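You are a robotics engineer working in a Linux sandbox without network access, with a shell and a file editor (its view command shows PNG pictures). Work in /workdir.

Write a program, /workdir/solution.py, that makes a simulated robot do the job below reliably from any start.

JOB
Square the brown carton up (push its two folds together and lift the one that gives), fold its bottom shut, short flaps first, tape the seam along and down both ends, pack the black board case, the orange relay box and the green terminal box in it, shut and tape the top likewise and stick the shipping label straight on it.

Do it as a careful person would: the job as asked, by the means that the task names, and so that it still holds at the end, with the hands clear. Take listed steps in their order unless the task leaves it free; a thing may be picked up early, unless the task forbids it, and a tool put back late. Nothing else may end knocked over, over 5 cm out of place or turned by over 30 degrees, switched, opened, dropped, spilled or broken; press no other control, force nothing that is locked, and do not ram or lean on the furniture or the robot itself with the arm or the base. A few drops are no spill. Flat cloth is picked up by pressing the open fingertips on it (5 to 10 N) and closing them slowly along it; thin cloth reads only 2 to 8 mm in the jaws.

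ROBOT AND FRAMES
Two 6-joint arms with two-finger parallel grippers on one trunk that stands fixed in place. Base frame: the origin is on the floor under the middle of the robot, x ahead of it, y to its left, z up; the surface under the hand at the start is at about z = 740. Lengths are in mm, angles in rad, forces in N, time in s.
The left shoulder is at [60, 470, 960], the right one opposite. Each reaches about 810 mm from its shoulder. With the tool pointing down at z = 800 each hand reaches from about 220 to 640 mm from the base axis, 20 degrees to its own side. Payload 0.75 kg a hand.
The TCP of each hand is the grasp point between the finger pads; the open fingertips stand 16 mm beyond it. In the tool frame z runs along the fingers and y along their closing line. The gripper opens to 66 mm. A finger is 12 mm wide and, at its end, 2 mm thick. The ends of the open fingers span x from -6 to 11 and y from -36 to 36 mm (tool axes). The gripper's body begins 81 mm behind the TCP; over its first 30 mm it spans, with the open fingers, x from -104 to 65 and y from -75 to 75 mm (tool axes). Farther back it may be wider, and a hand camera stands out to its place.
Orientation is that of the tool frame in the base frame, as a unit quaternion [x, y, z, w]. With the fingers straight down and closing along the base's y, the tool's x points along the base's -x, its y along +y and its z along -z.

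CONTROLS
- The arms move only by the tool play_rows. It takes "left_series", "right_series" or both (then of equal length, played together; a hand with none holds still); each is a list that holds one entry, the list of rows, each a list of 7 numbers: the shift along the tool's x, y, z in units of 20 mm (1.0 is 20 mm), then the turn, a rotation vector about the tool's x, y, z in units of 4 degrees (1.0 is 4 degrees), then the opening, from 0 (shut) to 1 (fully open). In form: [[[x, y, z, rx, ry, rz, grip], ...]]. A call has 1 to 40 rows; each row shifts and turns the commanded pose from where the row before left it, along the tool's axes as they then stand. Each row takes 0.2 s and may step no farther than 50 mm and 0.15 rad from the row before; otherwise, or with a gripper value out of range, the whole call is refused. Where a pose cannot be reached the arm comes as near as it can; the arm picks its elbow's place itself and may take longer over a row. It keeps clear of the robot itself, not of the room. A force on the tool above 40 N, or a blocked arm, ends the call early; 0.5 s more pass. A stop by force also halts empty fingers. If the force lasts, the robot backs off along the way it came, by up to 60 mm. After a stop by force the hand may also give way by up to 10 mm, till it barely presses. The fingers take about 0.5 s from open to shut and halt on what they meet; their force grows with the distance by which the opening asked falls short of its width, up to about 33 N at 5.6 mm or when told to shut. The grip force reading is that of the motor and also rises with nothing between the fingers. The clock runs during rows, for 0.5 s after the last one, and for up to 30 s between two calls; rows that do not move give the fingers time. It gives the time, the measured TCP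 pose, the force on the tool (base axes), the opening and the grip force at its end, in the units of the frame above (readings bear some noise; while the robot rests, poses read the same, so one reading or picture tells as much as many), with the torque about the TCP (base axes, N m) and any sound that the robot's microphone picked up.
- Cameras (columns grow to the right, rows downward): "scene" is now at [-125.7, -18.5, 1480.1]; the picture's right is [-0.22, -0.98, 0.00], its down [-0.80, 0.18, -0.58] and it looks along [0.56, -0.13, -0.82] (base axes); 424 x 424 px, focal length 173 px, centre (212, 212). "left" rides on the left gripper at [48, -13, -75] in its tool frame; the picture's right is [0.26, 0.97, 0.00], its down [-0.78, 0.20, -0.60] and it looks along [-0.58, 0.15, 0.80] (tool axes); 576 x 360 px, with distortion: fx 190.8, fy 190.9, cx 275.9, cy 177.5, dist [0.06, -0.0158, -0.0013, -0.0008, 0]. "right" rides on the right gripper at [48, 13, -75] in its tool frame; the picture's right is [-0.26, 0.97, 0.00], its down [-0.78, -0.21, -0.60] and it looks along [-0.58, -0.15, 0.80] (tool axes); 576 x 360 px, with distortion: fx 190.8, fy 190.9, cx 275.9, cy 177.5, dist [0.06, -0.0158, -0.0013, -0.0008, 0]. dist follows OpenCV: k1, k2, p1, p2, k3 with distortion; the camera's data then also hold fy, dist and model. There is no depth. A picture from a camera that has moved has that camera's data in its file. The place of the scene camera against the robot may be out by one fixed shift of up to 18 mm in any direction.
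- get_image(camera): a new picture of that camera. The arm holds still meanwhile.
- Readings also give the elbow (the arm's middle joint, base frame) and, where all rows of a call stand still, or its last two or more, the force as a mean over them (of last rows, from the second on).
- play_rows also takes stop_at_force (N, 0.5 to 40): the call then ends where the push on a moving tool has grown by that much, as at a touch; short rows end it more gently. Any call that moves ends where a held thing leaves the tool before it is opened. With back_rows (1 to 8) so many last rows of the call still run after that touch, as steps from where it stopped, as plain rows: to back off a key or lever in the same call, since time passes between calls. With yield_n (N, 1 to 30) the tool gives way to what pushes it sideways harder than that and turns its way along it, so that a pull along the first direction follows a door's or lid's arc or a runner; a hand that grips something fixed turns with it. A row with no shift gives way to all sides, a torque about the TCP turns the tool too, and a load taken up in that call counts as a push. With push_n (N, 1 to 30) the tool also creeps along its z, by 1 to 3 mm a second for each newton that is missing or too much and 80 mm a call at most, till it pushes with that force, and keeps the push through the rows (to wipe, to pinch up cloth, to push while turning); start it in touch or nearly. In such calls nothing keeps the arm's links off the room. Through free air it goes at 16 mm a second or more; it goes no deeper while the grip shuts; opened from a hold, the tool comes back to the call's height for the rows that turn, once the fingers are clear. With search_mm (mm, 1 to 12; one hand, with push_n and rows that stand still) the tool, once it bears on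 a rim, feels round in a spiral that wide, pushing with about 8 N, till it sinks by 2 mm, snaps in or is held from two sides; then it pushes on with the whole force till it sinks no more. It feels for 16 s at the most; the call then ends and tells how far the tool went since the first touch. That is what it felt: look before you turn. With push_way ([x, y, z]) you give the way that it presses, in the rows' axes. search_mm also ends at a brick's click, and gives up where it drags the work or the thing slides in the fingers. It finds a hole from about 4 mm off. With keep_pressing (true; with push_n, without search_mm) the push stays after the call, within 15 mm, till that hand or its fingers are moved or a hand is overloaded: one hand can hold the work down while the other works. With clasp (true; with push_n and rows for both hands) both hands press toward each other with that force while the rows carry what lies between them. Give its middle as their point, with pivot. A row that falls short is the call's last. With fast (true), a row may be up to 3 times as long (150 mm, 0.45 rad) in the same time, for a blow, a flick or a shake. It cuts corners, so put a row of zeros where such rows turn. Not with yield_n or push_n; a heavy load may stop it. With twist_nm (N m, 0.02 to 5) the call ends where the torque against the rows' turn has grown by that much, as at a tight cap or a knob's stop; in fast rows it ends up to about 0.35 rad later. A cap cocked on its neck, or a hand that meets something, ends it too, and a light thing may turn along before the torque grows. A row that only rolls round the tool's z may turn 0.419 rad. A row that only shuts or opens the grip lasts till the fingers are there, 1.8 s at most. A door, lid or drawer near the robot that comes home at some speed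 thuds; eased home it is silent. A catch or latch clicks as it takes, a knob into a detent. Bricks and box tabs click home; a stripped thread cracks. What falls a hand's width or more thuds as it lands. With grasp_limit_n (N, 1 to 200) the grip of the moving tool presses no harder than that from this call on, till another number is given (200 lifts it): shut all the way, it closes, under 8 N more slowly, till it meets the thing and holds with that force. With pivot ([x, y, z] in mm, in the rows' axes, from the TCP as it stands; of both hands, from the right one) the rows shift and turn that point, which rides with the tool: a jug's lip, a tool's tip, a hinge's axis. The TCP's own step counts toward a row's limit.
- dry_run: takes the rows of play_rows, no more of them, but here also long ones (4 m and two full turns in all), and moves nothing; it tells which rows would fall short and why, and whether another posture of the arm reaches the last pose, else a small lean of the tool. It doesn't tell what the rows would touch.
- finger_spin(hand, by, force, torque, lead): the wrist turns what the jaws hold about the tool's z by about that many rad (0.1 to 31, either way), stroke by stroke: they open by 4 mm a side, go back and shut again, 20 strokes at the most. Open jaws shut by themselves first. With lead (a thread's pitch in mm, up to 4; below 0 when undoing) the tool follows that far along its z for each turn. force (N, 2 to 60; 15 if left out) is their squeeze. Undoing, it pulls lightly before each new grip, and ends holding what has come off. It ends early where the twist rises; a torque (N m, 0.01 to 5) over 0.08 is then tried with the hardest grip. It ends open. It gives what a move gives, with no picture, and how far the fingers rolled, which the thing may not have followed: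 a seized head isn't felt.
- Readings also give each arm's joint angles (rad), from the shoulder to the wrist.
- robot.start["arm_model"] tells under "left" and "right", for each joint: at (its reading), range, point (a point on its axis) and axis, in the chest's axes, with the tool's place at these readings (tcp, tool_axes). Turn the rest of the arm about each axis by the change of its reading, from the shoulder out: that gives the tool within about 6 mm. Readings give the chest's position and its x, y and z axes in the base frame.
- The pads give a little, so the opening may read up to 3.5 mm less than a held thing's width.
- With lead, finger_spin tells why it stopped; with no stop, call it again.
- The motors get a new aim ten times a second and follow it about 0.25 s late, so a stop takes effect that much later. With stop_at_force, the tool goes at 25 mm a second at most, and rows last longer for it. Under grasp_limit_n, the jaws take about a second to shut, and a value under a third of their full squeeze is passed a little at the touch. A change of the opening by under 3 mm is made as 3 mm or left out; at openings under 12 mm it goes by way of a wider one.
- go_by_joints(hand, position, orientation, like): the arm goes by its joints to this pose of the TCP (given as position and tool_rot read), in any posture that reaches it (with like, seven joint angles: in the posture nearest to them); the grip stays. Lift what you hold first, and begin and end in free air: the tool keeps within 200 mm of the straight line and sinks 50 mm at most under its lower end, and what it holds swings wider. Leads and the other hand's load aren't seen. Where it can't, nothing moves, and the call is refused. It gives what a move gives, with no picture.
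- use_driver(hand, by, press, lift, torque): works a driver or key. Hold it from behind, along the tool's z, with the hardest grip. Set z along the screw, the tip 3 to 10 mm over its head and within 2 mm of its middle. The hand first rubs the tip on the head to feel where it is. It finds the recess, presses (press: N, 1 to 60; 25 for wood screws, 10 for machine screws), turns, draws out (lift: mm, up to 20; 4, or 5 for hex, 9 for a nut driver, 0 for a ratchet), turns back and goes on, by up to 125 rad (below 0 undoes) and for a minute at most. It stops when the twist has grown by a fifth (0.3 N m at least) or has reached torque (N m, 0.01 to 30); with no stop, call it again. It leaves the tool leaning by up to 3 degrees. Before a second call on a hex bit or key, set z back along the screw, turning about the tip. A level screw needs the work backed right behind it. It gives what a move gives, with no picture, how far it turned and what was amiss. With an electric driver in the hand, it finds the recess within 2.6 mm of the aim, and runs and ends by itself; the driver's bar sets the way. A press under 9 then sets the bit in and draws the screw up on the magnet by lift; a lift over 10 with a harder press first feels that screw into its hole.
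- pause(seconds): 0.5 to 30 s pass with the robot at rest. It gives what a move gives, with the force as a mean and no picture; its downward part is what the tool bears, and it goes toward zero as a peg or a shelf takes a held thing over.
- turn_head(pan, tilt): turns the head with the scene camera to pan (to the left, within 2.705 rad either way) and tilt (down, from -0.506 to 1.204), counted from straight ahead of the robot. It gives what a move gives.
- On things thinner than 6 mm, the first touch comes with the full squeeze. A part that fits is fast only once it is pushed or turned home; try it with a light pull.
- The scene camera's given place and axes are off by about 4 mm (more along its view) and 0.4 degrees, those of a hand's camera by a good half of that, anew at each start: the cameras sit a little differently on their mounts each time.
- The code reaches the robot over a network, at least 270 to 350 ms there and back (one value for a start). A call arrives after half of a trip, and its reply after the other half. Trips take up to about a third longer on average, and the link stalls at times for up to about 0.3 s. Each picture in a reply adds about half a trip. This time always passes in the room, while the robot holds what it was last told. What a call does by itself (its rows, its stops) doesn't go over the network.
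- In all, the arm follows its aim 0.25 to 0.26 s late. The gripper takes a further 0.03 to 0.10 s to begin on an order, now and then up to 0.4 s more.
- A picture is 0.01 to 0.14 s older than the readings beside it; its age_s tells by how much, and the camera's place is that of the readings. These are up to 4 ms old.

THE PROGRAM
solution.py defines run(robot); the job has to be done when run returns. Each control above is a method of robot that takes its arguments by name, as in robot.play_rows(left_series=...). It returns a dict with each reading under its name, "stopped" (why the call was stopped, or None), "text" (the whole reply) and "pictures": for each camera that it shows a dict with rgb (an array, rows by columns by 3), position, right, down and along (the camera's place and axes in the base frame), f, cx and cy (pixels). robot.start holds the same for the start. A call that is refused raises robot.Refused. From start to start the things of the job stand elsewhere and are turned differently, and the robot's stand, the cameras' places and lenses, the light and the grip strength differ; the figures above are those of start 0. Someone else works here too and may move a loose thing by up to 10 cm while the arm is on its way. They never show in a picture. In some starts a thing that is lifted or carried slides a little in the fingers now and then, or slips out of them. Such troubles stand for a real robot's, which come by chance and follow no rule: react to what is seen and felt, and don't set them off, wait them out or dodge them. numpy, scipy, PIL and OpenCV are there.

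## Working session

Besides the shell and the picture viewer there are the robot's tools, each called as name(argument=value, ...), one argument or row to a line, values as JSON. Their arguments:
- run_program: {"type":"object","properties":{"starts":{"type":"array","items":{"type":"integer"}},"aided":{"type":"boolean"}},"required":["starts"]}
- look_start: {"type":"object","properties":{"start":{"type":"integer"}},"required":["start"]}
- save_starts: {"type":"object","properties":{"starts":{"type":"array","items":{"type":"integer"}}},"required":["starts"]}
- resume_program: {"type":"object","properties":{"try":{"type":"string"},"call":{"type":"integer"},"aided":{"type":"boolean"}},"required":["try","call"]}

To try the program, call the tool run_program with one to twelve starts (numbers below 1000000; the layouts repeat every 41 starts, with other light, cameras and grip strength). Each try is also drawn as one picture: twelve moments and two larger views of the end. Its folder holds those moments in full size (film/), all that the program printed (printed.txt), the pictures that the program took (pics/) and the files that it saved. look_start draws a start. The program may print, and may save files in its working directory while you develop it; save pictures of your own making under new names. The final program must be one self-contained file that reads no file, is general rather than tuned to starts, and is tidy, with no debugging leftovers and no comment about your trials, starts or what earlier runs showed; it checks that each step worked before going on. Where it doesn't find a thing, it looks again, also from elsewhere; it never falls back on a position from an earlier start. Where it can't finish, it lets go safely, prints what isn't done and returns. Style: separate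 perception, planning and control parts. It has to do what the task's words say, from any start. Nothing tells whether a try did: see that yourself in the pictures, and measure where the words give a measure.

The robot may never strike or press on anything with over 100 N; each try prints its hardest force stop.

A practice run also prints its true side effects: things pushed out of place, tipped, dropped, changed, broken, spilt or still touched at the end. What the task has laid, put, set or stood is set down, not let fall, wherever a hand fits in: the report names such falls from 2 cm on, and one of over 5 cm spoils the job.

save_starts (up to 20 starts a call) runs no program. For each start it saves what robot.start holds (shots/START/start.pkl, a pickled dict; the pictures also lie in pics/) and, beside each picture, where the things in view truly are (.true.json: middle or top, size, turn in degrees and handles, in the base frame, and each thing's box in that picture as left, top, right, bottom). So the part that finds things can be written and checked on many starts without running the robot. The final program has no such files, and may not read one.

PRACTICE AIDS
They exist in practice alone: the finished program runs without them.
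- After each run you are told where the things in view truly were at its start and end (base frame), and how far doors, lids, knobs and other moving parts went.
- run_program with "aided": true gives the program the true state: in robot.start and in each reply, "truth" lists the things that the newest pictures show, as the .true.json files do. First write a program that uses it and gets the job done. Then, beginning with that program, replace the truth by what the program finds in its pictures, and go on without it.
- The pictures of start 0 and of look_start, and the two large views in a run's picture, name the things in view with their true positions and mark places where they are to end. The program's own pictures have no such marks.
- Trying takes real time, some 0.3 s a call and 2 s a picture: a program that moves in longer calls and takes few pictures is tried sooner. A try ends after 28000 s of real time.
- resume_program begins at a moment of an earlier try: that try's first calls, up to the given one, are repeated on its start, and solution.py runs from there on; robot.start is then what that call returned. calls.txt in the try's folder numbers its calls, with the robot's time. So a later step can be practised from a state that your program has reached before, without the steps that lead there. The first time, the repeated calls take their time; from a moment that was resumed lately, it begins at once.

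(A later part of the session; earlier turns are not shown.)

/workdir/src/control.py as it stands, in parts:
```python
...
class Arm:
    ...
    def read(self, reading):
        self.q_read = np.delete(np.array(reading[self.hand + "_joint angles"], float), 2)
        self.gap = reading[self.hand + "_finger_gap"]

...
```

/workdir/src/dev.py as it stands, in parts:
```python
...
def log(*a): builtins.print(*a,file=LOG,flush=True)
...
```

run_program(
  starts=[0,4,6,7,9,10,11,12,15,16],
  aided=true,
)

```text
start 0: the program ran to its end; ended at 1463 s after 643 calls; force stops 0; side effects: none; picture: runs/066_start0/film.png
truly, at the start (base frame, mm): brown carton middle [450.0, -179.0, 742.0], turned -90.0 degrees; black board case middle [496.0, 172.0, 753.0], turned -68.0 degrees; brown carton inside top [408.0, -179.0, 818.0], turned -90.0 degrees; orange relay box middle [396.0, 31.0, 757.0], turned 24.0 degrees; green terminal box middle [489.0, 36.0, 755.0], turned -88.0 degrees; shipping label middle [648.0, 83.0, 815.0], turned -78.0 degrees; brown carton back bottom flap middle [364.0, -329.0, 751.0], turned to 0.0 degrees (shut 90.0, open 0.0); brown carton back wall middle [450.0, -329.0, 751.0], turned to 178.0 degrees (shut 90.0, open 0.0); brown carton front bottom flap middle [364.0, -179.0, 742.0], turned to 0.0 degrees (shut 90.0, open 0.0); brown carton left bottom flap middle [367.0, -144.0, 748.0], turned to 0.0 degrees (shut 90.0, open 0.0); brown carton left wall middle [450.0, -144.0, 748.0], turned to 2.0 degrees (shut 90.0, open 0.0); brown carton back top flap middle [537.0, -329.0, 751.0], turned to 0.0 degrees (shut 90.0, open 0.0); brown carton front top flap middle [536.0, -179.0, 742.0], turned to 0.0 degrees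 (shut 90.0, open 0.0); brown carton left top flap middle [532.0, -144.0, 748.0], turned to 0.0 degrees (shut 90.0, open 0.0); label feeder middle [674.0, 88.0, 777.0], turned -78.0 degrees
truly, at the end (base frame, mm): brown carton middle [518.0, -194.0, 791.0], turned -68.0 degrees; brown carton inside top [447.0, -222.0, 748.0], turned -68.0 degrees; orange relay box middle [457.0, -297.0, 764.0], turned -156.0 degrees; green terminal box middle [429.0, -234.0, 759.0], turned -158.0 degrees; shipping label middle [648.0, 83.0, 815.0], turned -78.0 degrees
truly, parts that move: brown carton back bottom flap turns from 90 (shut) to 0 (open) degrees: 0 at the start, -1.6 to 90.3 on the way, 89.7 at the end; brown carton back wall turns from 90 (shut) to 0 (open) degrees: 178 at the start, 45 to 178 on the way, 92.6 at the end; brown carton front bottom flap turns from 90 (shut) to 0 (open) degrees: 0 at the start, -1.5 to 90.3 on the way, 89.7 at the end; brown carton left bottom flap turns from 90 (shut) to 0 (open) degrees: 0 at the start, 0 to 90 on the way, 89.7 at the end; brown carton left wall turns from 90 (shut) to 0 (open) degrees: 2 at the start, 2 to 135.1 on the way, 87.4 at the end; brown carton back top flap turns from 90 (shut) to 0 (open) degrees: 0 at the start, -68.9 to 6.9 on the way, -33.3 at the end; brown carton front top flap turns from 90 (shut) to 0 (open) degrees: 0 at the start, -3 to 5.3 on the way, 0.8 at the end; brown carton left top flap turns from 90 (shut) to 0 (open) degrees: 0 at the start, 0 to 2.4 on the way, 1.3 at the end

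start 4: the program ran to its end; ended at 1558 s after 663 calls; force stops 0; side effects: none; picture: runs/066_start4/film.png
truly, at the start (base frame, mm): black board case middle [395.0, 218.0, 753.0], turned -117.0 degrees; brown carton inside top [454.0, -114.0, 818.0], turned -99.0 degrees; orange relay box middle [318.0, -19.0, 757.0], turned 74.0 degrees; green terminal box middle [378.0, 93.0, 755.0], turned -177.0 degrees; shipping label middle [510.0, 86.0, 815.0], turned -101.0 degrees; brown carton front bottom flap middle [411.0, -107.0, 742.0], turned to 0.0 degrees (shut 90.0, open 0.0); brown carton left bottom flap middle [420.0, -73.0, 748.0], turned to 0.0 degrees (shut 90.0, open 0.0); brown carton back bottom flap middle [386.0, -255.0, 751.0], turned to 0.0 degrees (shut 90.0, open 0.0); brown carton left wall middle [502.0, -87.0, 748.0], turned to 2.0 degrees (shut 90.0, open 0.0); brown carton back wall middle [471.0, -269.0, 751.0], turned to 178.0 degrees (shut 90.0, open 0.0); label feeder middle [536.0, 81.0, 777.0], turned -101.0 degrees; brown carton left top flap middle [583.0, -100.0, 748.0], turned to 0.0 degrees (shut 90.0, open 0.0); brown carton front top flap middle [581.0, -136.0, 742.0], turned to 0.0 degrees (shut 90.0, open 0.0); brown carton back top flap middle [556.0, -283.0, 751.0], turned to 0.0 degrees (shut 90.0, open 0.0)
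truly, at the end (base frame, mm): brown carton middle [419.0, -151.0, 790.0], turned -53.0 degrees; orange relay box middle [386.0, -261.0, 764.0], turned -144.0 degrees; green terminal box middle [339.0, -211.0, 758.0], turned 36.0 degrees; shipping label middle [510.0, 86.0, 815.0], turned -101.0 degrees
truly, parts that move: brown carton front bottom flap turns from 90 (shut) to 0 (open) degrees: 0 at the start, -0.6 to 90.3 on the way, 90 at the end; brown carton left bottom flap turns from 90 (shut) to 0 (open) degrees: 0 at the start, 0 to 98.1 on the way, 89.7 at the end; brown carton back bottom flap turns from 90 (shut) to 0 (open) degrees: 0 at the start, -1.7 to 90.3 on the way, 90 at the end; brown carton left wall turns from 90 (shut) to 0 (open) degrees: 2 at the start, 2 to 135.1 on the way, 89.3 at the end; brown carton back wall turns from 90 (shut) to 0 (open) degrees: 178 at the start, 45 to 178 on the way, 90.7 at the end; brown carton left top flap turns from 90 (shut) to 0 (open) degrees: 0 at the start, 0 to 127.7 on the way, 76.9 at the end; brown carton front top flap turns from 90 (shut) to 0 (open) degrees: 0 at the start, -3.3 to 35.6 on the way, 3.1 at the end; brown carton back top flap turns from 90 (shut) to 0 (open) degrees: 0 at the start, -65.9 to 5.7 on the way, -31.4 at the end

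start 6: the program ran to its end; ended at 1800 s after 762 calls; force stops 2, the hardest at 44 N; side effects: none; picture: runs/066_start6/film.png
truly, at the start (base frame, mm): brown carton middle [428.0, -152.0, 742.0], turned -63.0 degrees; black board case middle [421.0, 177.0, 753.0], turned 167.0 degrees; brown carton inside top [391.0, -171.0, 818.0], turned -63.0 degrees; orange relay box middle [321.0, 62.0, 757.0], turned -115.0 degrees; green terminal box middle [423.0, 57.0, 755.0], turned -67.0 degrees; shipping label middle [560.0, 103.0, 815.0], turned -99.0 degrees; brown carton left bottom flap middle [339.0, -158.0, 748.0], turned to 0.0 degrees (shut 90.0, open 0.0); brown carton front bottom flap middle [351.0, -191.0, 742.0], turned to 0.0 degrees (shut 90.0, open 0.0); brown carton left wall middle [413.0, -121.0, 748.0], turned to 2.0 degrees (shut 90.0, open 0.0); brown carton left top flap middle [486.0, -83.0, 748.0], turned to 0.0 degrees (shut 90.0, open 0.0); label feeder middle [586.0, 99.0, 777.0], turned -99.0 degrees; brown carton back bottom flap middle [419.0, -325.0, 751.0], turned to 0.0 degrees (shut 90.0, open 0.0); brown carton front top flap middle [505.0, -113.0, 742.0], turned to 0.0 degrees (shut 90.0, open 0.0); brown carton back wall middle [496.0, -286.0, 751.0], turned to 178.0 degrees (shut 90.0, open 0.0); brown carton back top flap middle [573.0, -246.0, 751.0], turned to 0.0 degrees (shut 90.0, open 0.0)
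truly, at the end (base frame, mm): brown carton middle [397.0, -74.0, 790.0], turned -48.0 degrees; orange relay box middle [373.0, -195.0, 764.0], turned -141.0 degrees; green terminal box middle [323.0, -146.0, 758.0], turned -137.0 degrees; shipping label middle [560.0, 103.0, 815.0], turned -99.0 degrees
truly, parts that move: brown carton left bottom flap turns from 90 (shut) to 0 (open) degrees: 0 at the start, 0 to 90.7 on the way, 89.7 at the end; brown carton front bottom flap turns from 90 (shut) to 0 (open) degrees: 0 at the start, -2.6 to 90.3 on the way, 90 at the end; brown carton left wall turns from 90 (shut) to 0 (open) degrees: 2 at the start, 2 to 135.1 on the way, 89.4 at the end; brown carton left top flap turns from 90 (shut) to 0 (open) degrees: 0 at the start, 0 to 127.8 on the way, 76.1 at the end; brown carton back bottom flap turns from 90 (shut) to 0 (open) degrees: 0 at the start, -1.6 to 90.3 on the way, 90 at the end; brown carton front top flap turns from 90 (shut) to 0 (open) degrees: 0 at the start, -3.8 to 36.2 on the way, 6 at the end; brown carton back wall turns from 90 (shut) to 0 (open) degrees: 178 at the start, 45 to 178 on the way, 90.6 at the end; brown carton back top flap turns from 90 (shut) to 0 (open) degrees: 0 at the start, -70.4 to 1.8 on the way, -32.9 at the end

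start 7: the program ran to its end; ended at 1865 s after 819 calls; force stops 1, the hardest at 40 N; side effects: none; picture: runs/066_start7/film.png
truly, at the start (base frame, mm): brown carton middle [399.0, -81.0, 742.0], turned -76.0 degrees; black board case middle [317.0, 337.0, 753.0], turned 176.0 degrees; brown carton inside top [358.0, -91.0, 818.0], turned -76.0 degrees; orange relay box middle [457.0, 278.0, 757.0], turned -7.0 degrees; green terminal box middle [439.0, 171.0, 755.0], turned 124.0 degrees; shipping label middle [572.0, 174.0, 815.0], turned -93.0 degrees; label feeder middle [598.0, 173.0, 777.0], turned -93.0 degrees; brown carton left bottom flap middle [310.0, -67.0, 748.0], turned to 0.0 degrees (shut 90.0, open 0.0); brown carton front bottom flap middle [315.0, -102.0, 742.0], turned to 0.0 degrees (shut 90.0, open 0.0); brown carton left wall middle [390.0, -47.0, 748.0], turned to 2.0 degrees (shut 90.0, open 0.0); brown carton back bottom flap middle [351.0, -247.0, 751.0], turned to 0.0 degrees (shut 90.0, open 0.0); brown carton left top flap middle [470.0, -27.0, 748.0], turned to 0.0 degrees (shut 90.0, open 0.0); brown carton back wall middle [435.0, -227.0, 751.0], turned to 178.0 degrees (shut 90.0, open 0.0); brown carton front top flap middle [483.0, -60.0, 742.0], turned to 0.0 degrees (shut 90.0, open 0.0); brown carton back top flap middle [519.0, -206.0, 751.0], turned to 0.0 degrees (shut 90.0, open 0.0)
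truly, at the end (base frame, mm): brown carton middle [406.0, -63.0, 790.0], turned -47.0 degrees; orange relay box middle [382.0, -180.0, 764.0], turned -137.0 degrees; green terminal box middle [330.0, -133.0, 758.0], turned 43.0 degrees; shipping label middle [572.0, 174.0, 815.0], turned -93.0 degrees
truly, parts that move: brown carton left bottom flap turns from 90 (shut) to 0 (open) degrees: 0 at the start, 0 to 98.3 on the way, 89.7 at the end; brown carton front bottom flap turns from 90 (shut) to 0 (open) degrees: 0 at the start, -0.8 to 90.3 on the way, 90 at the end; brown carton left wall turns from 90 (shut) to 0 (open) degrees: 2 at the start, 2 to 135.1 on the way, 89.4 at the end; brown carton back bottom flap turns from 90 (shut) to 0 (open) degrees: 0 at the start, -1.6 to 90.3 on the way, 90 at the end; brown carton left top flap turns from 90 (shut) to 0 (open) degrees: 0 at the start, 0 to 128.7 on the way, 77.7 at the end; brown carton back wall turns from 90 (shut) to 0 (open) degrees: 178 at the start, 45 to 178 on the way, 90.6 at the end; brown carton front top flap turns from 90 (shut) to 0 (open) degrees: 0 at the start, -2.2 to 35.3 on the way, 2.9 at the end; brown carton back top flap turns from 90 (shut) to 0 (open) degrees: 0 at the start, -67 to 5.8 on the way, -30.3 at the end

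start 9: the program ran to its end; ended at 669 s after 301 calls; force stops 0; side effects: none; picture: runs/066_start9/film.png
truly, at the start (base frame, mm): brown carton middle [359.0, -137.0, 742.0], turned -66.0 degrees; black board case middle [517.0, 227.0, 753.0], turned 15.0 degrees; brown carton inside top [321.0, -154.0, 818.0], turned -66.0 degrees; orange relay box middle [289.0, 56.0, 757.0], turned 89.0 degrees; green terminal box middle [387.0, 39.0, 755.0], turned -170.0 degrees; shipping label middle [489.0, 95.0, 815.0], turned -103.0 degrees; brown carton left bottom flap middle [270.0, -138.0, 748.0], turned to 0.0 degrees (shut 90.0, open 0.0); brown carton left wall middle [345.0, -105.0, 748.0], turned to 2.0 degrees (shut 90.0, open 0.0); brown carton front bottom flap middle [280.0, -172.0, 742.0], turned to 0.0 degrees (shut 90.0, open 0.0); label feeder middle [515.0, 90.0, 777.0], turned -103.0 degrees; brown carton left top flap middle [421.0, -72.0, 748.0], turned to 0.0 degrees (shut 90.0, open 0.0); brown carton back bottom flap middle [340.0, -309.0, 751.0], turned to 0.0 degrees (shut 90.0, open 0.0); brown carton back wall middle [419.0, -275.0, 751.0], turned to 178.0 degrees (shut 90.0, open 0.0); brown carton front top flap middle [439.0, -103.0, 742.0], turned to 0.0 degrees (shut 90.0, open 0.0); brown carton back top flap middle [498.0, -240.0, 751.0], turned to 0.0 degrees (shut 90.0, open 0.0)
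truly, at the end (base frame, mm): brown carton middle [381.0, -203.0, 864.0], turned -52.0 degrees; black board case middle [517.0, 227.0, 753.0], turned 15.0 degrees; brown carton inside top [441.0, -156.0, 906.0], turned -52.0 degrees; orange relay box middle [341.0, 129.0, 757.0], turned 150.0 degrees; green terminal box middle [399.0, 66.0, 755.0], turned -120.0 degrees; shipping label middle [489.0, 95.0, 815.0], turned -103.0 degrees; brown carton front bottom flap middle [381.0, -202.0, 950.0], turned to 1.5 degrees (shut 90.0, open 0.0)
truly, parts that move: brown carton left bottom flap turns from 90 (shut) to 0 (open) degrees: 0 at the start, 0 to 72.4 on the way, 41.8 at the end; brown carton left wall turns from 90 (shut) to 0 (open) degrees: 2 at the start, 2 to 135.1 on the way, 91 at the end; brown carton front bottom flap turns from 90 (shut) to 0 (open) degrees: 0 at the start, -8.8 to 7.3 on the way, 1.5 at the end; brown carton left top flap turns from 90 (shut) to 0 (open) degrees: 0 at the start, 0 to 0 on the way, 0 at the end; brown carton back bottom flap turns from 90 (shut) to 0 (open) degrees: 0 at the start, -7.2 to 11.1 on the way, 1.3 at the end; brown carton back wall turns from 90 (shut) to 0 (open) degrees: 178 at the start, 45 to 178 on the way, 89 at the end; brown carton front top flap turns from 90 (shut) to 0 (open) degrees: 0 at the start, -9.3 to 4.2 on the way, -1.6 at the end; brown carton back top flap turns from 90 (shut) to 0 (open) degrees: 0 at the start, -2.4 to 17.3 on the way, 6.6 at the end

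start 10: the program ran to its end; ended at 1707 s after 721 calls; force stops 0; side effects: none; picture: runs/066_start10/film.png
truly, at the start (base frame, mm): black board case middle [344.0, 220.0, 753.0], turned 153.0 degrees; brown carton inside top [383.0, -135.0, 818.0], turned -90.0 degrees; orange relay box middle [414.0, 97.0, 757.0], turned 161.0 degrees; green terminal box middle [513.0, 223.0, 755.0], turned 39.0 degrees; shipping label middle [535.0, 110.0, 815.0], turned -90.0 degrees; brown carton left bottom flap middle [343.0, -100.0, 748.0], turned to 0.0 degrees (shut 90.0, open 0.0); brown carton front bottom flap middle [339.0, -135.0, 742.0], turned to 0.0 degrees (shut 90.0, open 0.0); brown carton left wall middle [425.0, -100.0, 748.0], turned to 2.0 degrees (shut 90.0, open 0.0); brown carton back bottom flap middle [339.0, -285.0, 751.0], turned to 0.0 degrees (shut 90.0, open 0.0); brown carton back wall middle [425.0, -285.0, 751.0], turned to 178.0 degrees (shut 90.0, open 0.0); label feeder middle [561.0, 110.0, 777.0], turned -90.0 degrees; brown carton left top flap middle [507.0, -100.0, 748.0], turned to 0.0 degrees (shut 90.0, open 0.0); brown carton front top flap middle [511.0, -135.0, 742.0], turned to 0.0 degrees (shut 90.0, open 0.0)
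truly, at the end (base frame, mm): brown carton middle [420.0, -61.0, 791.0], turned -49.0 degrees; orange relay box middle [408.0, -184.0, 765.0], turned 41.0 degrees; green terminal box middle [354.0, -133.0, 759.0], turned 42.0 degrees; shipping label middle [535.0, 110.0, 815.0], turned -90.0 degrees
truly, parts that move: brown carton left bottom flap turns from 90 (shut) to 0 (open) degrees: 0 at the start, 0 to 99.7 on the way, 89.7 at the end; brown carton front bottom flap turns from 90 (shut) to 0 (open) degrees: 0 at the start, -1.5 to 90.3 on the way, 89.7 at the end; brown carton left wall turns from 90 (shut) to 0 (open) degrees: 2 at the start, 2 to 135.1 on the way, 88.6 at the end; brown carton back bottom flap turns from 90 (shut) to 0 (open) degrees: 0 at the start, -1.6 to 90.3 on the way, 89.7 at the end; brown carton back wall turns from 90 (shut) to 0 (open) degrees: 178 at the start, 45 to 178 on the way, 91.4 at the end; brown carton left top flap turns from 90 (shut) to 0 (open) degrees: 0 at the start, 0 to 125.6 on the way, 75.6 at the end; brown carton front top flap turns from 90 (shut) to 0 (open) degrees: 0 at the start, -7 to 36.1 on the way, 1.7 at the end; brown carton back top flap turns from 90 (shut) to 0 (open) degrees: 0 at the start, -65.5 to 4.5 on the way, -31.8 at the end

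start 11: the program ran to its end; ended at 2036 s after 868 calls; force stops 0; side effects: none; picture: runs/066_start11/film.png
truly, at the start (base frame, mm): brown carton middle [427.0, -75.0, 742.0], turned -76.0 degrees; black board case middle [389.0, 203.0, 753.0], turned -1.0 degrees; brown carton inside top [386.0, -86.0, 818.0], turned -76.0 degrees; orange relay box middle [290.0, 77.0, 757.0], turned 103.0 degrees; green terminal box middle [405.0, 107.0, 755.0], turned -114.0 degrees; shipping label middle [564.0, 173.0, 815.0], turned -69.0 degrees; label feeder middle [588.0, 183.0, 777.0], turned -69.0 degrees; brown carton left wall middle [418.0, -41.0, 748.0], turned to 2.0 degrees (shut 90.0, open 0.0); brown carton left top flap middle [498.0, -21.0, 748.0], turned to 0.0 degrees (shut 90.0, open 0.0); brown carton left bottom flap middle [338.0, -62.0, 748.0], turned to 0.0 degrees (shut 90.0, open 0.0); brown carton front bottom flap middle [343.0, -97.0, 742.0], turned to 0.0 degrees (shut 90.0, open 0.0); brown carton front top flap middle [510.0, -54.0, 742.0], turned to 0.0 degrees (shut 90.0, open 0.0); brown carton back bottom flap middle [380.0, -242.0, 751.0], turned to 0.0 degrees (shut 90.0, open 0.0); brown carton back wall middle [464.0, -221.0, 751.0], turned to 178.0 degrees (shut 90.0, open 0.0); brown carton back top flap middle [547.0, -199.0, 751.0], turned to 0.0 degrees (shut 90.0, open 0.0)
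truly, at the end (base frame, mm): shipping label middle [402.0, -162.0, 840.0], turned -158.0 degrees
truly, parts that move: brown carton left wall turns from 90 (shut) to 0 (open) degrees: 2 at the start, 2 to 135.1 on the way, 89.8 at the end; brown carton left top flap turns from 90 (shut) to 0 (open) degrees: 0 at the start, 0 to 102.2 on the way, 90 at the end; brown carton left bottom flap turns from 90 (shut) to 0 (open) degrees: 0 at the start, 0 to 98.5 on the way, 89.7 at the end; brown carton front bottom flap turns from 90 (shut) to 0 (open) degrees: 0 at the start, -1.5 to 90.3 on the way, 90 at the end; brown carton front top flap turns from 90 (shut) to 0 (open) degrees: 0 at the start, -2.1 to 90.3 on the way, 90.1 at the end; brown carton back bottom flap turns from 90 (shut) to 0 (open) degrees: 0 at the start, -1.6 to 90.3 on the way, 90 at the end; brown carton back wall turns from 90 (shut) to 0 (open) degrees: 178 at the start, 45 to 178 on the way, 90.2 at the end; brown carton back top flap turns from 90 (shut) to 0 (open) degrees: 0 at the start, -68.4 to 90.3 on the way, 90.1 at the end

start 12: the program ran to its end; ended at 1986 s after 885 calls; force stops 2, the hardest at 40 N; side effects: none; picture: runs/066_start12/film.png
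truly, at the start (base frame, mm): brown carton middle [466.0, -225.0, 742.0], turned -75.0 degrees; black board case middle [519.0, 188.0, 753.0], turned -25.0 degrees; brown carton inside top [425.0, -236.0, 818.0], turned -75.0 degrees; orange relay box middle [328.0, 73.0, 757.0], turned -80.0 degrees; green terminal box middle [420.0, 10.0, 755.0], turned -35.0 degrees; shipping label middle [541.0, 44.0, 815.0], turned -76.0 degrees; brown carton back bottom flap middle [421.0, -392.0, 751.0], turned to 0.0 degrees (shut 90.0, open 0.0); brown carton back wall middle [504.0, -370.0, 751.0], turned to 178.0 degrees (shut 90.0, open 0.0); brown carton front bottom flap middle [382.0, -247.0, 742.0], turned to 0.0 degrees (shut 90.0, open 0.0); brown carton left bottom flap middle [377.0, -212.0, 748.0], turned to 0.0 degrees (shut 90.0, open 0.0); brown carton left wall middle [457.0, -191.0, 748.0], turned to 2.0 degrees (shut 90.0, open 0.0); brown carton back top flap middle [587.0, -348.0, 751.0], turned to 0.0 degrees (shut 90.0, open 0.0); brown carton front top flap middle [549.0, -203.0, 742.0], turned to 0.0 degrees (shut 90.0, open 0.0); brown carton left top flap middle [536.0, -170.0, 748.0], turned to 0.0 degrees (shut 90.0, open 0.0); blue tape gun middle [479.0, -563.0, 769.0], turned 20.0 degrees; label feeder middle [566.0, 50.0, 777.0], turned -76.0 degrees
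truly, at the end (base frame, mm): brown carton middle [405.0, -158.0, 790.0], turned -52.0 degrees; orange relay box middle [380.0, -288.0, 764.0], turned -141.0 degrees; green terminal box middle [330.0, -235.0, 758.0], turned -142.0 degrees; shipping label middle [541.0, 44.0, 815.0], turned -76.0 degrees
truly, parts that move: brown carton back bottom flap turns from 90 (shut) to 0 (open) degrees: 0 at the start, -1.7 to 90.3 on the way, 89.9 at the end; brown carton back wall turns from 90 (shut) to 0 (open) degrees: 178 at the start, 45 to 178 on the way, 91.8 at the end; brown carton front bottom flap turns from 90 (shut) to 0 (open) degrees: 0 at the start, -0.5 to 90.3 on the way, 90 at the end; brown carton left bottom flap turns from 90 (shut) to 0 (open) degrees: 0 at the start, 0 to 98.3 on the way, 89.7 at the end; brown carton left wall turns from 90 (shut) to 0 (open) degrees: 2 at the start, 2 to 135.1 on the way, 88.2 at the end; brown carton back top flap turns from 90 (shut) to 0 (open) degrees: 0 at the start, -65.2 to 3.1 on the way, -31.4 at the end; brown carton front top flap turns from 90 (shut) to 0 (open) degrees: 0 at the start, -7.3 to 36.3 on the way, 13.5 at the end; brown carton left top flap turns from 90 (shut) to 0 (open) degrees: 0 at the start, 0 to 125.4 on the way, 85.2 at the end

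start 15: the program ran to its end; ended at 1493 s after 653 calls; force stops 1, the hardest at 49 N; side effects: none; picture: runs/066_start15/film.png
truly, at the start (base frame, mm): brown carton middle [430.0, -183.0, 742.0], turned -73.0 degrees; black board case middle [333.0, 225.0, 753.0], turned -151.0 degrees; brown carton inside top [390.0, -195.0, 818.0], turned -73.0 degrees; orange relay box middle [302.0, 67.0, 757.0], turned 87.0 degrees; green terminal box middle [392.0, 106.0, 755.0], turned -35.0 degrees; shipping label middle [517.0, 113.0, 815.0], turned -59.0 degrees; brown carton back wall middle [475.0, -326.0, 751.0], turned to 178.0 degrees (shut 90.0, open 0.0); brown carton back bottom flap middle [392.0, -351.0, 751.0], turned to 0.0 degrees (shut 90.0, open 0.0); label feeder middle [540.0, 126.0, 777.0], turned -59.0 degrees; brown carton back top flap middle [557.0, -300.0, 751.0], turned to 0.0 degrees (shut 90.0, open 0.0); brown carton front bottom flap middle [348.0, -208.0, 742.0], turned to 0.0 degrees (shut 90.0, open 0.0); brown carton left wall middle [420.0, -149.0, 748.0], turned to 2.0 degrees (shut 90.0, open 0.0); brown carton left bottom flap middle [341.0, -173.0, 748.0], turned to 0.0 degrees (shut 90.0, open 0.0); brown carton front top flap middle [513.0, -157.0, 742.0], turned to 0.0 degrees (shut 90.0, open 0.0); brown carton left top flap middle [499.0, -125.0, 748.0], turned to 0.0 degrees (shut 90.0, open 0.0); blue tape gun middle [469.0, -539.0, 769.0], turned 19.0 degrees
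truly, at the end (base frame, mm): brown carton middle [456.0, -80.0, 791.0], turned -65.0 degrees; brown carton inside top [387.0, -112.0, 748.0], turned -65.0 degrees; orange relay box middle [401.0, -187.0, 765.0], turned 24.0 degrees; green terminal box middle [366.0, -128.0, 759.0], turned -155.0 degrees; shipping label middle [517.0, 113.0, 815.0], turned -59.0 degrees
truly, parts that move: brown carton back wall turns from 90 (shut) to 0 (open) degrees: 178 at the start, 45 to 178 on the way, 91.6 at the end; brown carton back bottom flap turns from 90 (shut) to 0 (open) degrees: 0 at the start, -1.6 to 90.3 on the way, 89.6 at the end; brown carton back top flap turns from 90 (shut) to 0 (open) degrees: 0 at the start, -65.7 to 2 on the way, -32 at the end; brown carton front bottom flap turns from 90 (shut) to 0 (open) degrees: 0 at the start, -1.7 to 90.3 on the way, 89.6 at the end; brown carton left wall turns from 90 (shut) to 0 (open) degrees: 2 at the start, 2 to 135 on the way, 88.4 at the end; brown carton left bottom flap turns from 90 (shut) to 0 (open) degrees: 0 at the start, 0 to 98.3 on the way, 89.7 at the end; brown carton front top flap turns from 90 (shut) to 0 (open) degrees: 0 at the start, -6.8 to 34.2 on the way, -0.4 at the end; brown carton left top flap turns from 90 (shut) to 0 (open) degrees: 0 at the start, 0 to 103.9 on the way, 46 at the end

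start 16: the program ran to its end; ended at 2071 s after 968 calls; force stops 1, the hardest at 40 N; side effects: none; picture: runs/066_start16/film.png
truly, at the start (base frame, mm): brown carton middle [318.0, -102.0, 742.0], turned -85.0 degrees; black board case middle [482.0, 224.0, 753.0], turned 162.0 degrees; brown carton inside top [276.0, -105.0, 818.0], turned -85.0 degrees; orange relay box middle [319.0, 70.0, 757.0], turned 17.0 degrees; green terminal box middle [455.0, 107.0, 755.0], turned -75.0 degrees; shipping label middle [559.0, 48.0, 815.0], turned -97.0 degrees; brown carton left wall middle [315.0, -67.0, 748.0], turned to 2.0 degrees (shut 90.0, open 0.0); brown carton left top flap middle [397.0, -61.0, 748.0], turned to 0.0 degrees (shut 90.0, open 0.0); brown carton front top flap middle [404.0, -95.0, 742.0], turned to 0.0 degrees (shut 90.0, open 0.0); brown carton left bottom flap middle [233.0, -74.0, 748.0], turned to 0.0 degrees (shut 90.0, open 0.0); brown carton front bottom flap middle [232.0, -109.0, 742.0], turned to 0.0 degrees (shut 90.0, open 0.0); brown carton back wall middle [330.0, -252.0, 751.0], turned to 178.0 degrees (shut 90.0, open 0.0); brown carton back top flap middle [416.0, -245.0, 751.0], turned to 0.0 degrees (shut 90.0, open 0.0); brown carton back bottom flap middle [244.0, -258.0, 751.0], turned to 0.0 degrees (shut 90.0, open 0.0); label feeder middle [585.0, 45.0, 777.0], turned -97.0 degrees
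truly, at the end (base frame, mm): brown carton middle [414.0, -67.0, 790.0], turned -49.0 degrees; orange relay box middle [383.0, -184.0, 764.0], turned 40.0 degrees; green terminal box middle [335.0, -137.0, 758.0], turned -137.0 degrees; shipping label middle [559.0, 48.0, 815.0], turned -97.0 degrees
truly, parts that move: brown carton left wall turns from 90 (shut) to 0 (open) degrees: 2 at the start, 2 to 135.1 on the way, 90 at the end; brown carton left top flap turns from 90 (shut) to 0 (open) degrees: 0 at the start, 0 to 128.5 on the way, 77.4 at the end; brown carton front top flap turns from 90 (shut) to 0 (open) degrees: 0 at the start, -2.6 to 36.5 on the way, 9.6 at the end; brown carton left bottom flap turns from 90 (shut) to 0 (open) degrees: 0 at the start, 0 to 94.3 on the way, 89.7 at the end; brown carton front bottom flap turns from 90 (shut) to 0 (open) degrees: 0 at the start, -1.5 to 90.3 on the way, 89.9 at the end; brown carton back wall turns from 90 (shut) to 0 (open) degrees: 178 at the start, 45 to 178 on the way, 90 at the end; brown carton back top flap turns from 90 (shut) to 0 (open) degrees: 0 at the start, -70.4 to 5.8 on the way, -30.5 at the end; brown carton back bottom flap turns from 90 (shut) to 0 (open) degrees: 0 at the start, -1.6 to 90.3 on the way, 90 at the end
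```

```bash
cd /workdir && cat > tr <<'EOF'
#!/usr/bin/env python3
"""tr RUN: troubles of each start, compactly"""
import sys,glob,re,itertools
for d in sorted(glob.glob('/workdir/runs/%03d_*'%int(sys.argv[1])),key=lambda d:int(d.split('start')[1])):
    try: L=open(d+'/log.txt').read().split('\n')
    except FileNotFoundError: L=open(glob.glob(d+'/**/log.txt',recursive=True)[0]).read().split('\n')
    step=n='?'; o=[]; at=''
    for l in L:
        if m:=re.match(r'@(\d+)',l): step=m[1]
        if m:=re.match(r'!?[#*](\d+)',l): n=m[1]
        if l.startswith('! at'): at=' < '.join(x.split(':')[0] for x in l[5:].split(' < ') if x.split(':')[0] not in('move','play','perform','run','swing','travel'))[:28]
        if l.startswith('! Trouble'): o.append((step,n,l[11:].replace('a move ended early: ','')[:52]+(' ['+at+']' if at else ''))); at=''
        if 'Traceback' in l: o.append((step,n,'CRASH'))
    done=any('packed, taped' in l for l in L)
    print(d.split('start')[1],'OK' if done else 'FAIL',L[-2].split(',')[1].strip() if len(L)>1 and ',' in L[-2] else '','; '.join('@%s#%s %s'%(k[0],','.join(x[1] for x in g),k[1]) for k,g in itertools.groupby(o,lambda x:(x[0],x[2]))))
EOF
chmod +x tr; ./tr 66
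```

```text
0 FAIL 1463 s @11#523,560,599,638 the left fingers read 0 mm instead of 3 mm [shut]
4 FAIL 1558 s @12#600 the tape does not take [make_stroke < lay_strips < t]; @12#624,640,659 the flaps do not lie flat [check_pressing < hold_shut <]
6 FAIL 1800 s @11#527,587 stopped in row 6 (left hand): the force on the tool  [shut]; @12#703 the tape does not take [make_stroke < lay_strips < t]; @12#726,742,758 the flaps do not lie flat [check_pressing < hold_shut <]
7 FAIL 1865 s @2#102 the carton does not give [push_folds < square_up]; @11#552 stopped in row 5 (left hand): the force on the tool  [shut]; @11#629 the flaps do not lie flat [check_pressing < shut]; @12#760 the tape does not take [make_stroke < lay_strips < t]; @12#786,802,815 the flaps do not lie flat [check_pressing < hold_shut <]
9 FAIL 669 s @2#152 the carton does not give [push_folds < square_up]; @4#279 the carton is not to be seen [find < find_carton < folded ]; @4#285,291,297 the right arm cannot reach all the way [approach < aim < aim_at_cart]
10 FAIL 1707 s @2#102 the carton does not give [push_folds < square_up]; @11#505 the left fingers read 0 mm instead of 3 mm [shut]; @11#577,644 the flaps do not lie flat [check_pressing < shut]; @11#717 the carton is not to be seen [find < find_carton < folded ]
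11 OK 2035 s @11#533,588,639 the carton is not to be seen [find < find_carton < folded ]
12 FAIL 1986 s @2#133 stopped in row 5 (left hand): the force on the tool ; @8#440 the left fingers read 0 mm instead of 54 mm [pick_box < move_box < pack]; @11#644,717 the flaps do not lie flat [check_pressing < shut]; @11#793,881 the carton is not to be seen [find < find_carton < folded ]
15 FAIL 1493 s @11#517,551,585 the left fingers read 0 mm instead of 3 mm [shut]; @11#644 stopped in row 6 (left hand): the force on the tool  [shut]
16 FAIL 2071 s @10#457 the left fingers read 0 mm instead of 46 mm [pick_box < move_box < pack]; @10#492 stopped in row 5 (right hand): the held thing left t [pick_box < pack]; @11#555 the left fingers read 0 mm instead of 3 mm [shut]; @11#610 stopped in row 6 (left hand): the force on the tool  [shut]; @11#692 the flaps do not lie flat [check_pressing < shut]; @12#805 the tape does not take [make_stroke < lay_strips < t]; @12#826 the flaps do not lie flat [check_pressing < hold_shut <]; @12#937 the tape does not take [make_stroke < lay_strips < t]; @12#964 the flaps do not lie flat [check_pressing < hold_shut <]
```

```bash
cd /workdir && ./lg 66_4 | awk '/^@11/{f=1} /^@12/{f=0} f' | cut -c1-190 | head -48; ./lg 66_0 | awk '/^@11/{f=1} /Trouble/{f=0} f' | cut -c1-190 | tail -10
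```

```text
@11 fold its top shut (#498, 1188 s, cpu 59)
#499 scene
*499 carton up (387 -255 -110) a91 (0 0 3 45) f0.87 f0.90 f0.75 f0.80 f0.79 f0.63
#500 scene
*500 carton up (388 -255 -110) a91 (0 0 3 45) f0.90
#501 R(326 -497 1267) e(2 -0 -0)0
#502 R(439 -322 952) e(0 -2 -0)0
#503 R(439 -319 951) e(0 1 -1)0
#504 scene
*504 carton up (388 -255 -110) a91 (0 0 3 45) err(5 2 -0 0) a89 f0.88
#505 R(440 -318 951) e(0 2 -1)0
#506 R(447 -307 907) e(1 0 -1)0
#507 R(447 -307 907) e(1 1 -1)0 g2.4
#508 scene
*508 carton up (388 -256 -110) a91 (0 1 3 45) err(5 1 -0 0) a89 f0.93
#509 R(464 -166 908) e(1 -1 0)0 g2.2 |black (354 -109 761) y25 t0 |carton (451 -140 791) y-66 t90 |green (360 -184 759) y24 t0 |orange (394 -243 764) y-157 t0
#510 scene
*510 carton up (387 -171 -65) a90 (2 1 4 45) err(5 2 -1 0) a89 f0.76
#511 L(321 495 1268) e(-3 -1 0)0
#512 L(395 -3 901) e(1 -1 2)0
#513 L(393 -2 896) e(-1 0 -3)0
#514 L(393 -2 899) e(-1 1 1)0
#515 L(396 -3 900) e(2 -0 2)1
#516 L(418 -51 895) e(1 2 -3)0 F(-9 13 3) R(465 -165 907) e(2 -0 -1)0 F(-2 -6 4) g2.2 LT=32
#517 L(429 -75 873) e(1 2 -7)0 F(-10 14 3) R(465 -165 906) e(2 -0 -1)0 F(-2 -3 5) g2.2 LT=67
#518 L(429 -77 844) e(1 -0 -3)0 F(3 -3 6) R(465 -165 907) e(2 0 -1)0 F(-8 -2 4) g2.2 LT=99
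#519 L(430 -78 856) e(1 1 0)0 F(-1 1 -4) LT=85
#520 L(427 -81 858) e(-2 -2 2)1 F(2 -2 0) g2.4
#521 R(465 -164 906) e(1 1 -2)0 LT=82
#522 R(476 -195 944) e(-0 3 1)0
#523 scene
*523 carton up (386 -172 -65) a90 (2 1 2 92) err(4 1 -1 0) a89 f0.81
#524 R(477 -196 945) e(-0 2 2)0
#525 R(466 -303 900) e(2 -1 1)0
#526 R(464 -302 899) e(0 -0 -1)0
#527 L(427 -81 859) e(-2 -2 3)0 F(-1 2 -0) g2.2 R(434 -255 897) e(-1 -1 -1)0 F(12 -2 -2) RT=29
#528 L(422 -84 858) e(-7 -5 3)2 F(1 -1 0) g2.4 R(415 -242 882) e(5 -5 2)1 F(13 -1 -0) |black (347 -108 761) y22 t0 |carton (442 -144 791) y-69 t90 RT=52 |green (349 -184 759) y21 t0 |orange 
#529 L(421 -84 858) e(-8 -6 3)2 F(4 -6 -1) g2.4 R(403 -237 845) e(-3 1 -1)1 F(1 1 6) RT=101
#530 L(411 -89 855) e(-8 -6 2)2 F(-0 -0 11) g3.3 FT=32 LT=86
#531 R(431 -295 910) e(-3 1 -1)0 RT=84
#532 scene
*532 carton up (376 -171 -68) a91 (1 90 38 92) err(5 3 -0 1) a89 f0.61 s0.39 f0.35
#533 R(294 -252 908) e(0 0 -0)0
#534 R(294 -252 908) e(0 0 -0)0
#535 L(410 -89 854) e(-8 -5 1)1 F(0 4 13) g2.9 R(352 -229 897) e(3 -3 -2)1 F(-6 -3 0) FT=36
#536 L(415 -90 857) e(-11 -10 4)2 F(-7 13 12) g2.4 |black (342 -114 760) y22 t0 |carton (438 -149 790) y-68 t90 FT=8 RT=66 |green (345 -189 759) y21 t0 |orange (377 -249 764) y-159 t0
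#537 L(416 -90 858) e(-10 -10 5)2 F(-9 9 13) g2.2 R(363 -217 851) e(-5 1 -5)1 F(-7 -1 3) RT=88
#538 L(417 -91 858) e(-10 -10 5)2 g2.2 R(362 -218 847) e(-5 1 -10)2 F(-1 2 3)
!#622 auto pictures
#623 L(480 -56 857) e(13 23 -23)3 F(-20 32 4) R(527 -209 907) e(26 -43 -1)5 F(5 -15 7) g2.4 |black (426 -143 761) y21 t0 |carton (520 -179 790) y-69 t90 |green (430 -218 759) y-158 t1 |orang
!#626 auto pictures
#627 L(485 -62 842) e(19 17 -4)1 F(-4 13 15) R(531 -215 907) e(29 -49 -1)6 F(3 -15 6) g2.4 |black (431 -148 761) y21 t1 |carton (524 -185 790) y-70 t90 |green (434 -223 759) y-159 t1 |orange
!#630 auto pictures
#631 L(484 -61 843) e(17 19 -13)2 F(-3 10 -7)
!#634 auto pictures
#635 L(479 -66 845) e(12 14 -10)2 F(-1 6 -7) |black (434 -146 761) y20 t0
!#638 auto pictures
! at move:1826 < perform:1992 < run:1996 < shut:2339
```

```bash
cd /workdir && f() { ./lg 66_$1 | awk '/^@11/{f=1} /Trouble/{if(f)exit} f' | grep -v 'auto pic\|scene$' | sed -E 's/\|(black|green|orange)[^|]*//g' | cut -c1-170 | tail -$2; }; f 15 9; f 6 7; f 0 9; python3 v/show.py 66_15 3 0.7 $(./lg 66_15 | awk '/^@11/{f=1} /Trouble/{if(f)exit} f' | grep 'auto pic' | head -1 | sed -E 's/!#([0-9]+).*/\1/' | awk '{print $1-2":"$1}')
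```

```text
#501 L(393 -2 897) e(1 1 -2)0
#502 L(392 -3 901) e(-0 0 3)1
#503 L(392 -3 895) e(-1 0 -3)1
#504 L(415 -41 881) e(-1 12 -17)2 F(-16 23 2) R(476 -182 906) e(14 -16 -1)2 F(-0 -12 4) g2.4 |carton (466 -151 790) y-65 t90 
#508 L(429 -61 856) e(2 16 -25)4 F(-19 31 3) R(488 -202 906) e(26 -35 -2)4 F(-1 -16 5) g2.4 |carton (480 -170 790) y-67 t90 
#512 L(434 -65 844) e(8 12 -3)1 F(-10 19 17) R(492 -209 906) e(30 -42 -2)5 F(1 -15 6) g2.4 |carton (484 -176 790) y-67 t90 
#516 L(434 -65 844) e(6 14 -12)2 F(-8 14 -6)
#517 L(429 -68 844) e(2 11 -12)2 F(-6 11 -6)
! at move:1826 < perform:1992 < run:1996 < shut:2339
#519 L(379 -106 955) e(-0 -1 0)0
#520 L(380 -109 929) e(0 -4 14)2
#521 L(382 -109 929) e(3 -4 15)2
#522 L(379 -110 928) e(0 -5 14)2
#523 L(378 -108 928) e(-1 -3 13)2
!#524 L(377 -109 926) e(30 13 36)4 F(-4 5 -0) R(362 -222 846) e(-5 -2 -11)2 F(2 -0 2) 
! at play:1799 < move:1821 < perform:1992 < run:1996 < shut:2343
#504 L(432 -4 900) e(1 -0 1)0
#505 L(429 -5 898) e(-2 -1 -1)0
#506 L(431 -4 897) e(-0 -0 -1)0
#507 L(457 -42 881) e(2 12 -16)3 F(-20 28 3) R(514 -185 906) e(13 -21 -2)3 F(2 -12 8) g2.4 |carton (507 -158 790) y-67 t90 
#511 L(475 -57 856) e(10 21 -24)4 F(-21 32 2) R(525 -203 905) e(25 -40 -2)5 F(3 -15 7) g2.4 |carton (520 -177 790) y-69 t90 
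#515 L(480 -62 843) e(15 16 -3)2 F(-5 15 14) R(529 -210 906) e(29 -47 -2)5 F(-1 -14 6) g2.4 |carton (524 -183 790) y-69 t90 
#519 L(479 -61 844) e(13 18 -12)3 F(-7 12 -7)
#523 L(474 -66 845) e(8 13 -11)2 F(-8 14 -6)
! at move:1826 < perform:1992 < run:1996 < shut:2339
[505, 506, 507]Exception ignored on flushing sys.stdout:
BrokenPipeError: [Errno 32] Broken pipe
Traceback (most recent call last):
  File "/workdir/./lg", line 20, in <module>
    step=''; print(l)
             ~~~~~^^^
BrokenPipeError: [Errno 32] Broken pipe
Exception ignored on flushing sys.stdout:
BrokenPipeError: [Errno 32] Broken pipe
Exception ignored on flushing sys.stdout:
BrokenPipeError: [Errno 32] Broken pipe
```

```bash
cd /workdir && ./lg 66_15 2>/dev/null| awk '/^@11/{f=1} f' | grep '^\*' | head -5 | cut -c1-120;  ./lg 66_0 2>/dev/null| awk '/^@11/{f=1} f' | grep '^\*' | head -5 | tail -1| cut -c1-120; python3 v/show.py 66_15 3 0.75 505:507 513:515 z450 @420,-120,860
```

```text
*486 carton up (389 -253 -110) a91 (-0 0 3 45) f0.84 f0.92 f0.76 f0.81 f0.80 f0.61
*487 carton up (389 -253 -110) a91 (-1 0 4 45) f0.93
*491 carton up (389 -253 -110) a91 (-1 0 4 45) err(1 -4 -0 -0) a88 f0.91
*496 carton up (389 -253 -110) a91 (-1 0 4 45) err(1 -5 -0 -0) a88 f0.96
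*498 carton up (386 -172 -65) a91 (1 1 5 45) err(1 -3 -1 0) a88 f0.87
*502 carton up (425 -173 -65) a92 (1 1 6 45) err(0 2 -0 0) a88 f0.86
[505, 506, 507, 513, 514, 515]
```

View /workdir/v/a.png

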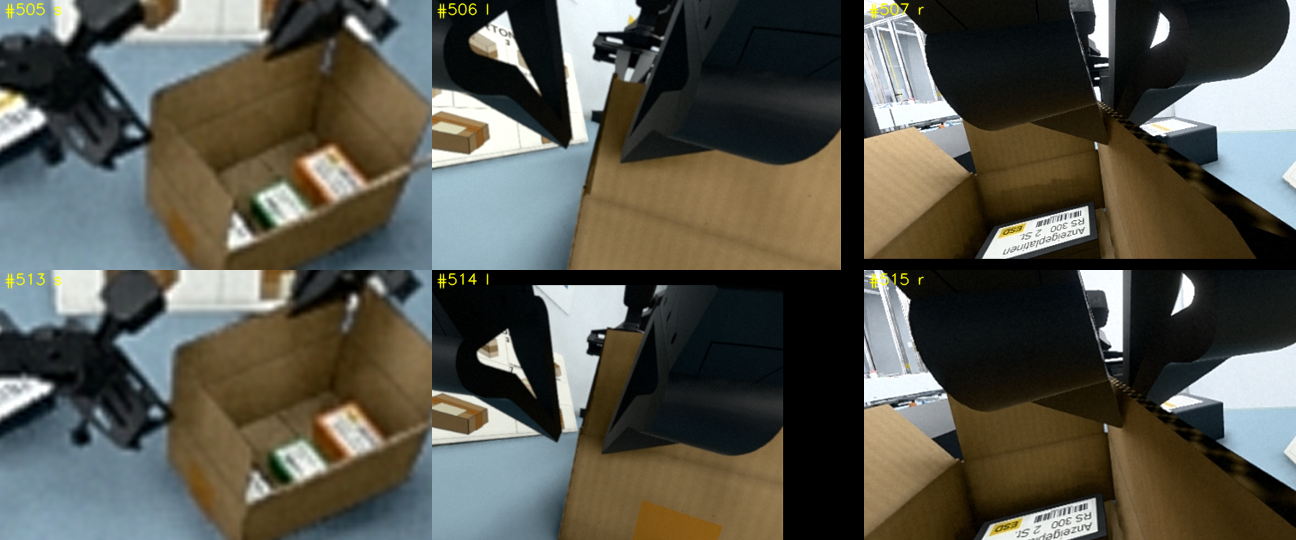

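```bash
cd /workdir && ./lg 66_9 2>/dev/null | awk '/^@3/{f=1} f' | grep -v 'auto pic\|scene$' | sed -E 's/\|(black|green|orange)[^|]*//g' | cut -c1-150 | awk '/Trouble/{n++} n<1' | tail -42 | grep -v '^#[0-9]* [LR]([^)]*) e([^)]*)[0-9]$'
```

```text
#221 L(428 -87 947) e(-6 -7 16)2 F(3 -5 3) g2.3
*224 carton bu (384 -167 -65) a85 (-8 1 2 92) err(1 2 0 0) a81 f0.84
#228 L(429 -85 945) e(-5 -6 15)1 F(-8 11 5) g2.3 R(437 -252 974) e(2 -3 1)0 F(12 -4 2) |carton (309 -188 864) y-65 t90 RB=25
#229 L(428 -86 946) e(-6 -6 16)2 F(-9 11 6) g2.6 R(423 -240 963) e(12 -10 8)3 F(13 -5 8) |carton (305 -188 864) y-67 t90 BB=-4 Lw=82 RB=43
#230 L(432 -83 946) e(-1 -3 16)2 F(2 -2 10) g3.2 R(420 -232 950) e(14 -1 29)5 F(-1 -4 35) FB=-4 RB=60
#234 L(435 -82 951) e(13 3 21)6 F(-3 11 22) g26.3 |carton (319 -196 864) y-70 t90 BB=7 BT=4 FB=-1 LB=70 Lw=90 RB=67
#238 R(428 -290 984) e(-0 1 -1)1 |carton (311 -200 864) y-70 t90 BT=-2 FT=4 RB=75
*239 carton bu (387 -173 -70) a91 (-7 90 38 92) err(4 1 0 -1) a90 f0.78
#245 L(436 -82 951) e(14 4 21)6 F(6 5 21) g17.6 R(358 -232 971) e(1 -7 -3)1 F(-13 -8 4) |carton (353 -216 864) y-56 t90 BB=11 BT=1 FB=7 FT=-3
#249 L(443 -80 953) e(10 1 18)4 F(-5 15 15) g4.2 BB=4 RB=64
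#253 L(465 -66 949) e(31 16 14)5 F(2 7 14) g3.6 R(376 -219 933) e(-0 0 2)2 F(-10 -4 12) |carton (375 -204 864) y-56 t91 BT=16 LB=64 RB=58
#257 L(465 -66 949) e(32 16 15)5 g3.6 R(377 -219 933) e(1 0 2)2 F(-12 -4 15)
#261 L(457 -70 946) e(24 11 12)3 BB=1 LB=67
#265 L(415 -25 988) e(10 6 -3)1 |carton (377 -202 863) y-52 t90 BT=7 FB=4 FT=-9 LB=44
*266 carton bu (387 -173 -70) a90 (90 90 15 92) err(-50 -18 1 -18) a90 NO f0.38 s0.34 f0.35
*268 carton bu (387 -173 -70) a90 (90 90 15 92) err(-50 -19 1 -18) a90 NO f0.42 s0.32 f0.37
#269 L(323 495 1265) e(-1 -2 -2)0 RB=55
#270 L(415 16 1068) e(33 54 53)24
#272 left
*272 carton bu (387 -173 -70) a90 (90 90 15 92) err(-51 -19 1 -18) a90 NO f0.12 s0.18 f0.29
#275 left
*275 carton bu (387 -173 -70) a90 (90 90 15 92) err(-51 -19 1 -18) a90 NO f0.05 s0.07 f0.11 2s
#278 left
*278 carton bu (387 -173 -70) a90 (90 90 15 92) err(-51 -19 1 -18) a90 NO f0.08 s0.12 f0.02 3s
! at find:2089 < find_carton:2121 < folded:2334 < shut:2343
```

```bash
cd /workdir && ./lg 66_9 2>/dev/null | awk '/^@3/{f=1} f' | grep -v 'auto pic\|scene$' | sed -E 's/\|(black|green|orange)[^|]*//g' | cut -c1-150 | awk '/^#221/{exit} 1' | tail -13; for s in 0 4 6 7 9 10 11 12 15 16; do ./lg 66_$s 2>/dev/null| awk '/^@3/{f=1} /^@5/{f=0} f' | grep '^\*.*carton' | sed -E 's/.*\) (a[0-9]+) \(.*err.*\) (a[0-9]+).*/\1\/\2/; s/.*carton.*/-/' | tr '\n' ' '; echo; done
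```

```text
#207 R(471 -177 987) e(-1 -0 3)1 g2.3
#208 scene |carton (313 -194 866) y-65 t88
*208 carton bu (388 -166 -66) a86 (-6 -0 2 5) err(4 0 -5 -1) a86 f0.88 f0.34
@4 fold its bottom shut (#208, 481 s, cpu 38)
*209 carton bu (388 -166 -66) a86 (-6 -0 2 45) err(4 0 -5 -2) a86 f0.87 f0.88 f0.65 f0.59 f0.61 f0.57
*210 carton bu (388 -166 -66) a86 (-7 -0 3 45) err(4 0 -4 -1) a86 f0.87
#211 L(320 496 1269) e(-4 -0 2)0
#212 L(398 -4 974) e(-1 -1 1)0
#213 L(399 -5 972) e(-0 -1 -1)0
#214 L(424 -51 968) e(2 3 -4)1 F(-9 14 1) R(470 -177 979) e(-2 -1 -5)1 F(5 -5 4) g2.3 |carton (308 -194 864) y-64 t90 LB=22 Lw=84
#215 L(437 -76 955) e(4 2 0)1 F(-9 15 8) R(473 -182 979) e(1 -6 -5)1 F(0 -5 4) g2.5 |carton (309 -191 864) y-65 t90 FB=-5 LB=40 Lw=81
#216 L(440 -81 947) e(8 -3 26)4 F(3 -2 20) R(474 -182 979) e(2 -6 -5)1 F(2 -2 5) g2.5 FB=-9 LB=51
#220 L(438 -81 946) e(4 -1 15)2 F(3 -4 3)
a87/a86 a86/a86 a85/a86 a86/a86 a85/a86 a87/a87 a88/a87 a87/a87 a88/a88 
a87/a86 a86/a86 a85/a86 a85/a86 a85/a86 a92/a92 a88/a87 a88/a89 a89/a89 
a87/a86 a87/a86 a86/a86 a86/a86 a86/a86 a88/a87 a88/a87 a88/a88 a89/a88 
- - a86/a86 a86/a86 a86/a86 a88/a87 a88/a87 a89/a89 a90/a89 
- - a86/a86 a86/a86 a86/a86 a85/a81 a91/a90 a90/a90 a90/a90 a90/a90 a90/a90 a90/a90 - - - - - - 
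a86/a86 a86/a86 a85/a86 a85/a86 a85/a86 a88/a88 a88/a88 a87/a87 a88/a88 
a87/a86 a87/a86 a86/a86 a86/a86 a86/a86 a88/a88 a88/a87 a89/a89 a90/a89 
a86/a86 a86/a86 a86/a86 a86/a86 a86/a86 a88/a87 a88/a87 a88/a87 a88/a88 
a86/a86 a86/a86 a85/a85 a85/a85 a85/a85 a91/a92 a89/a87 a88/a88 a89/a88 
a86/a86 a86/a86 a86/a86 a86/a86 a86/a86 a91/a92 a88/a87 a89/a90 a90/a90 
```

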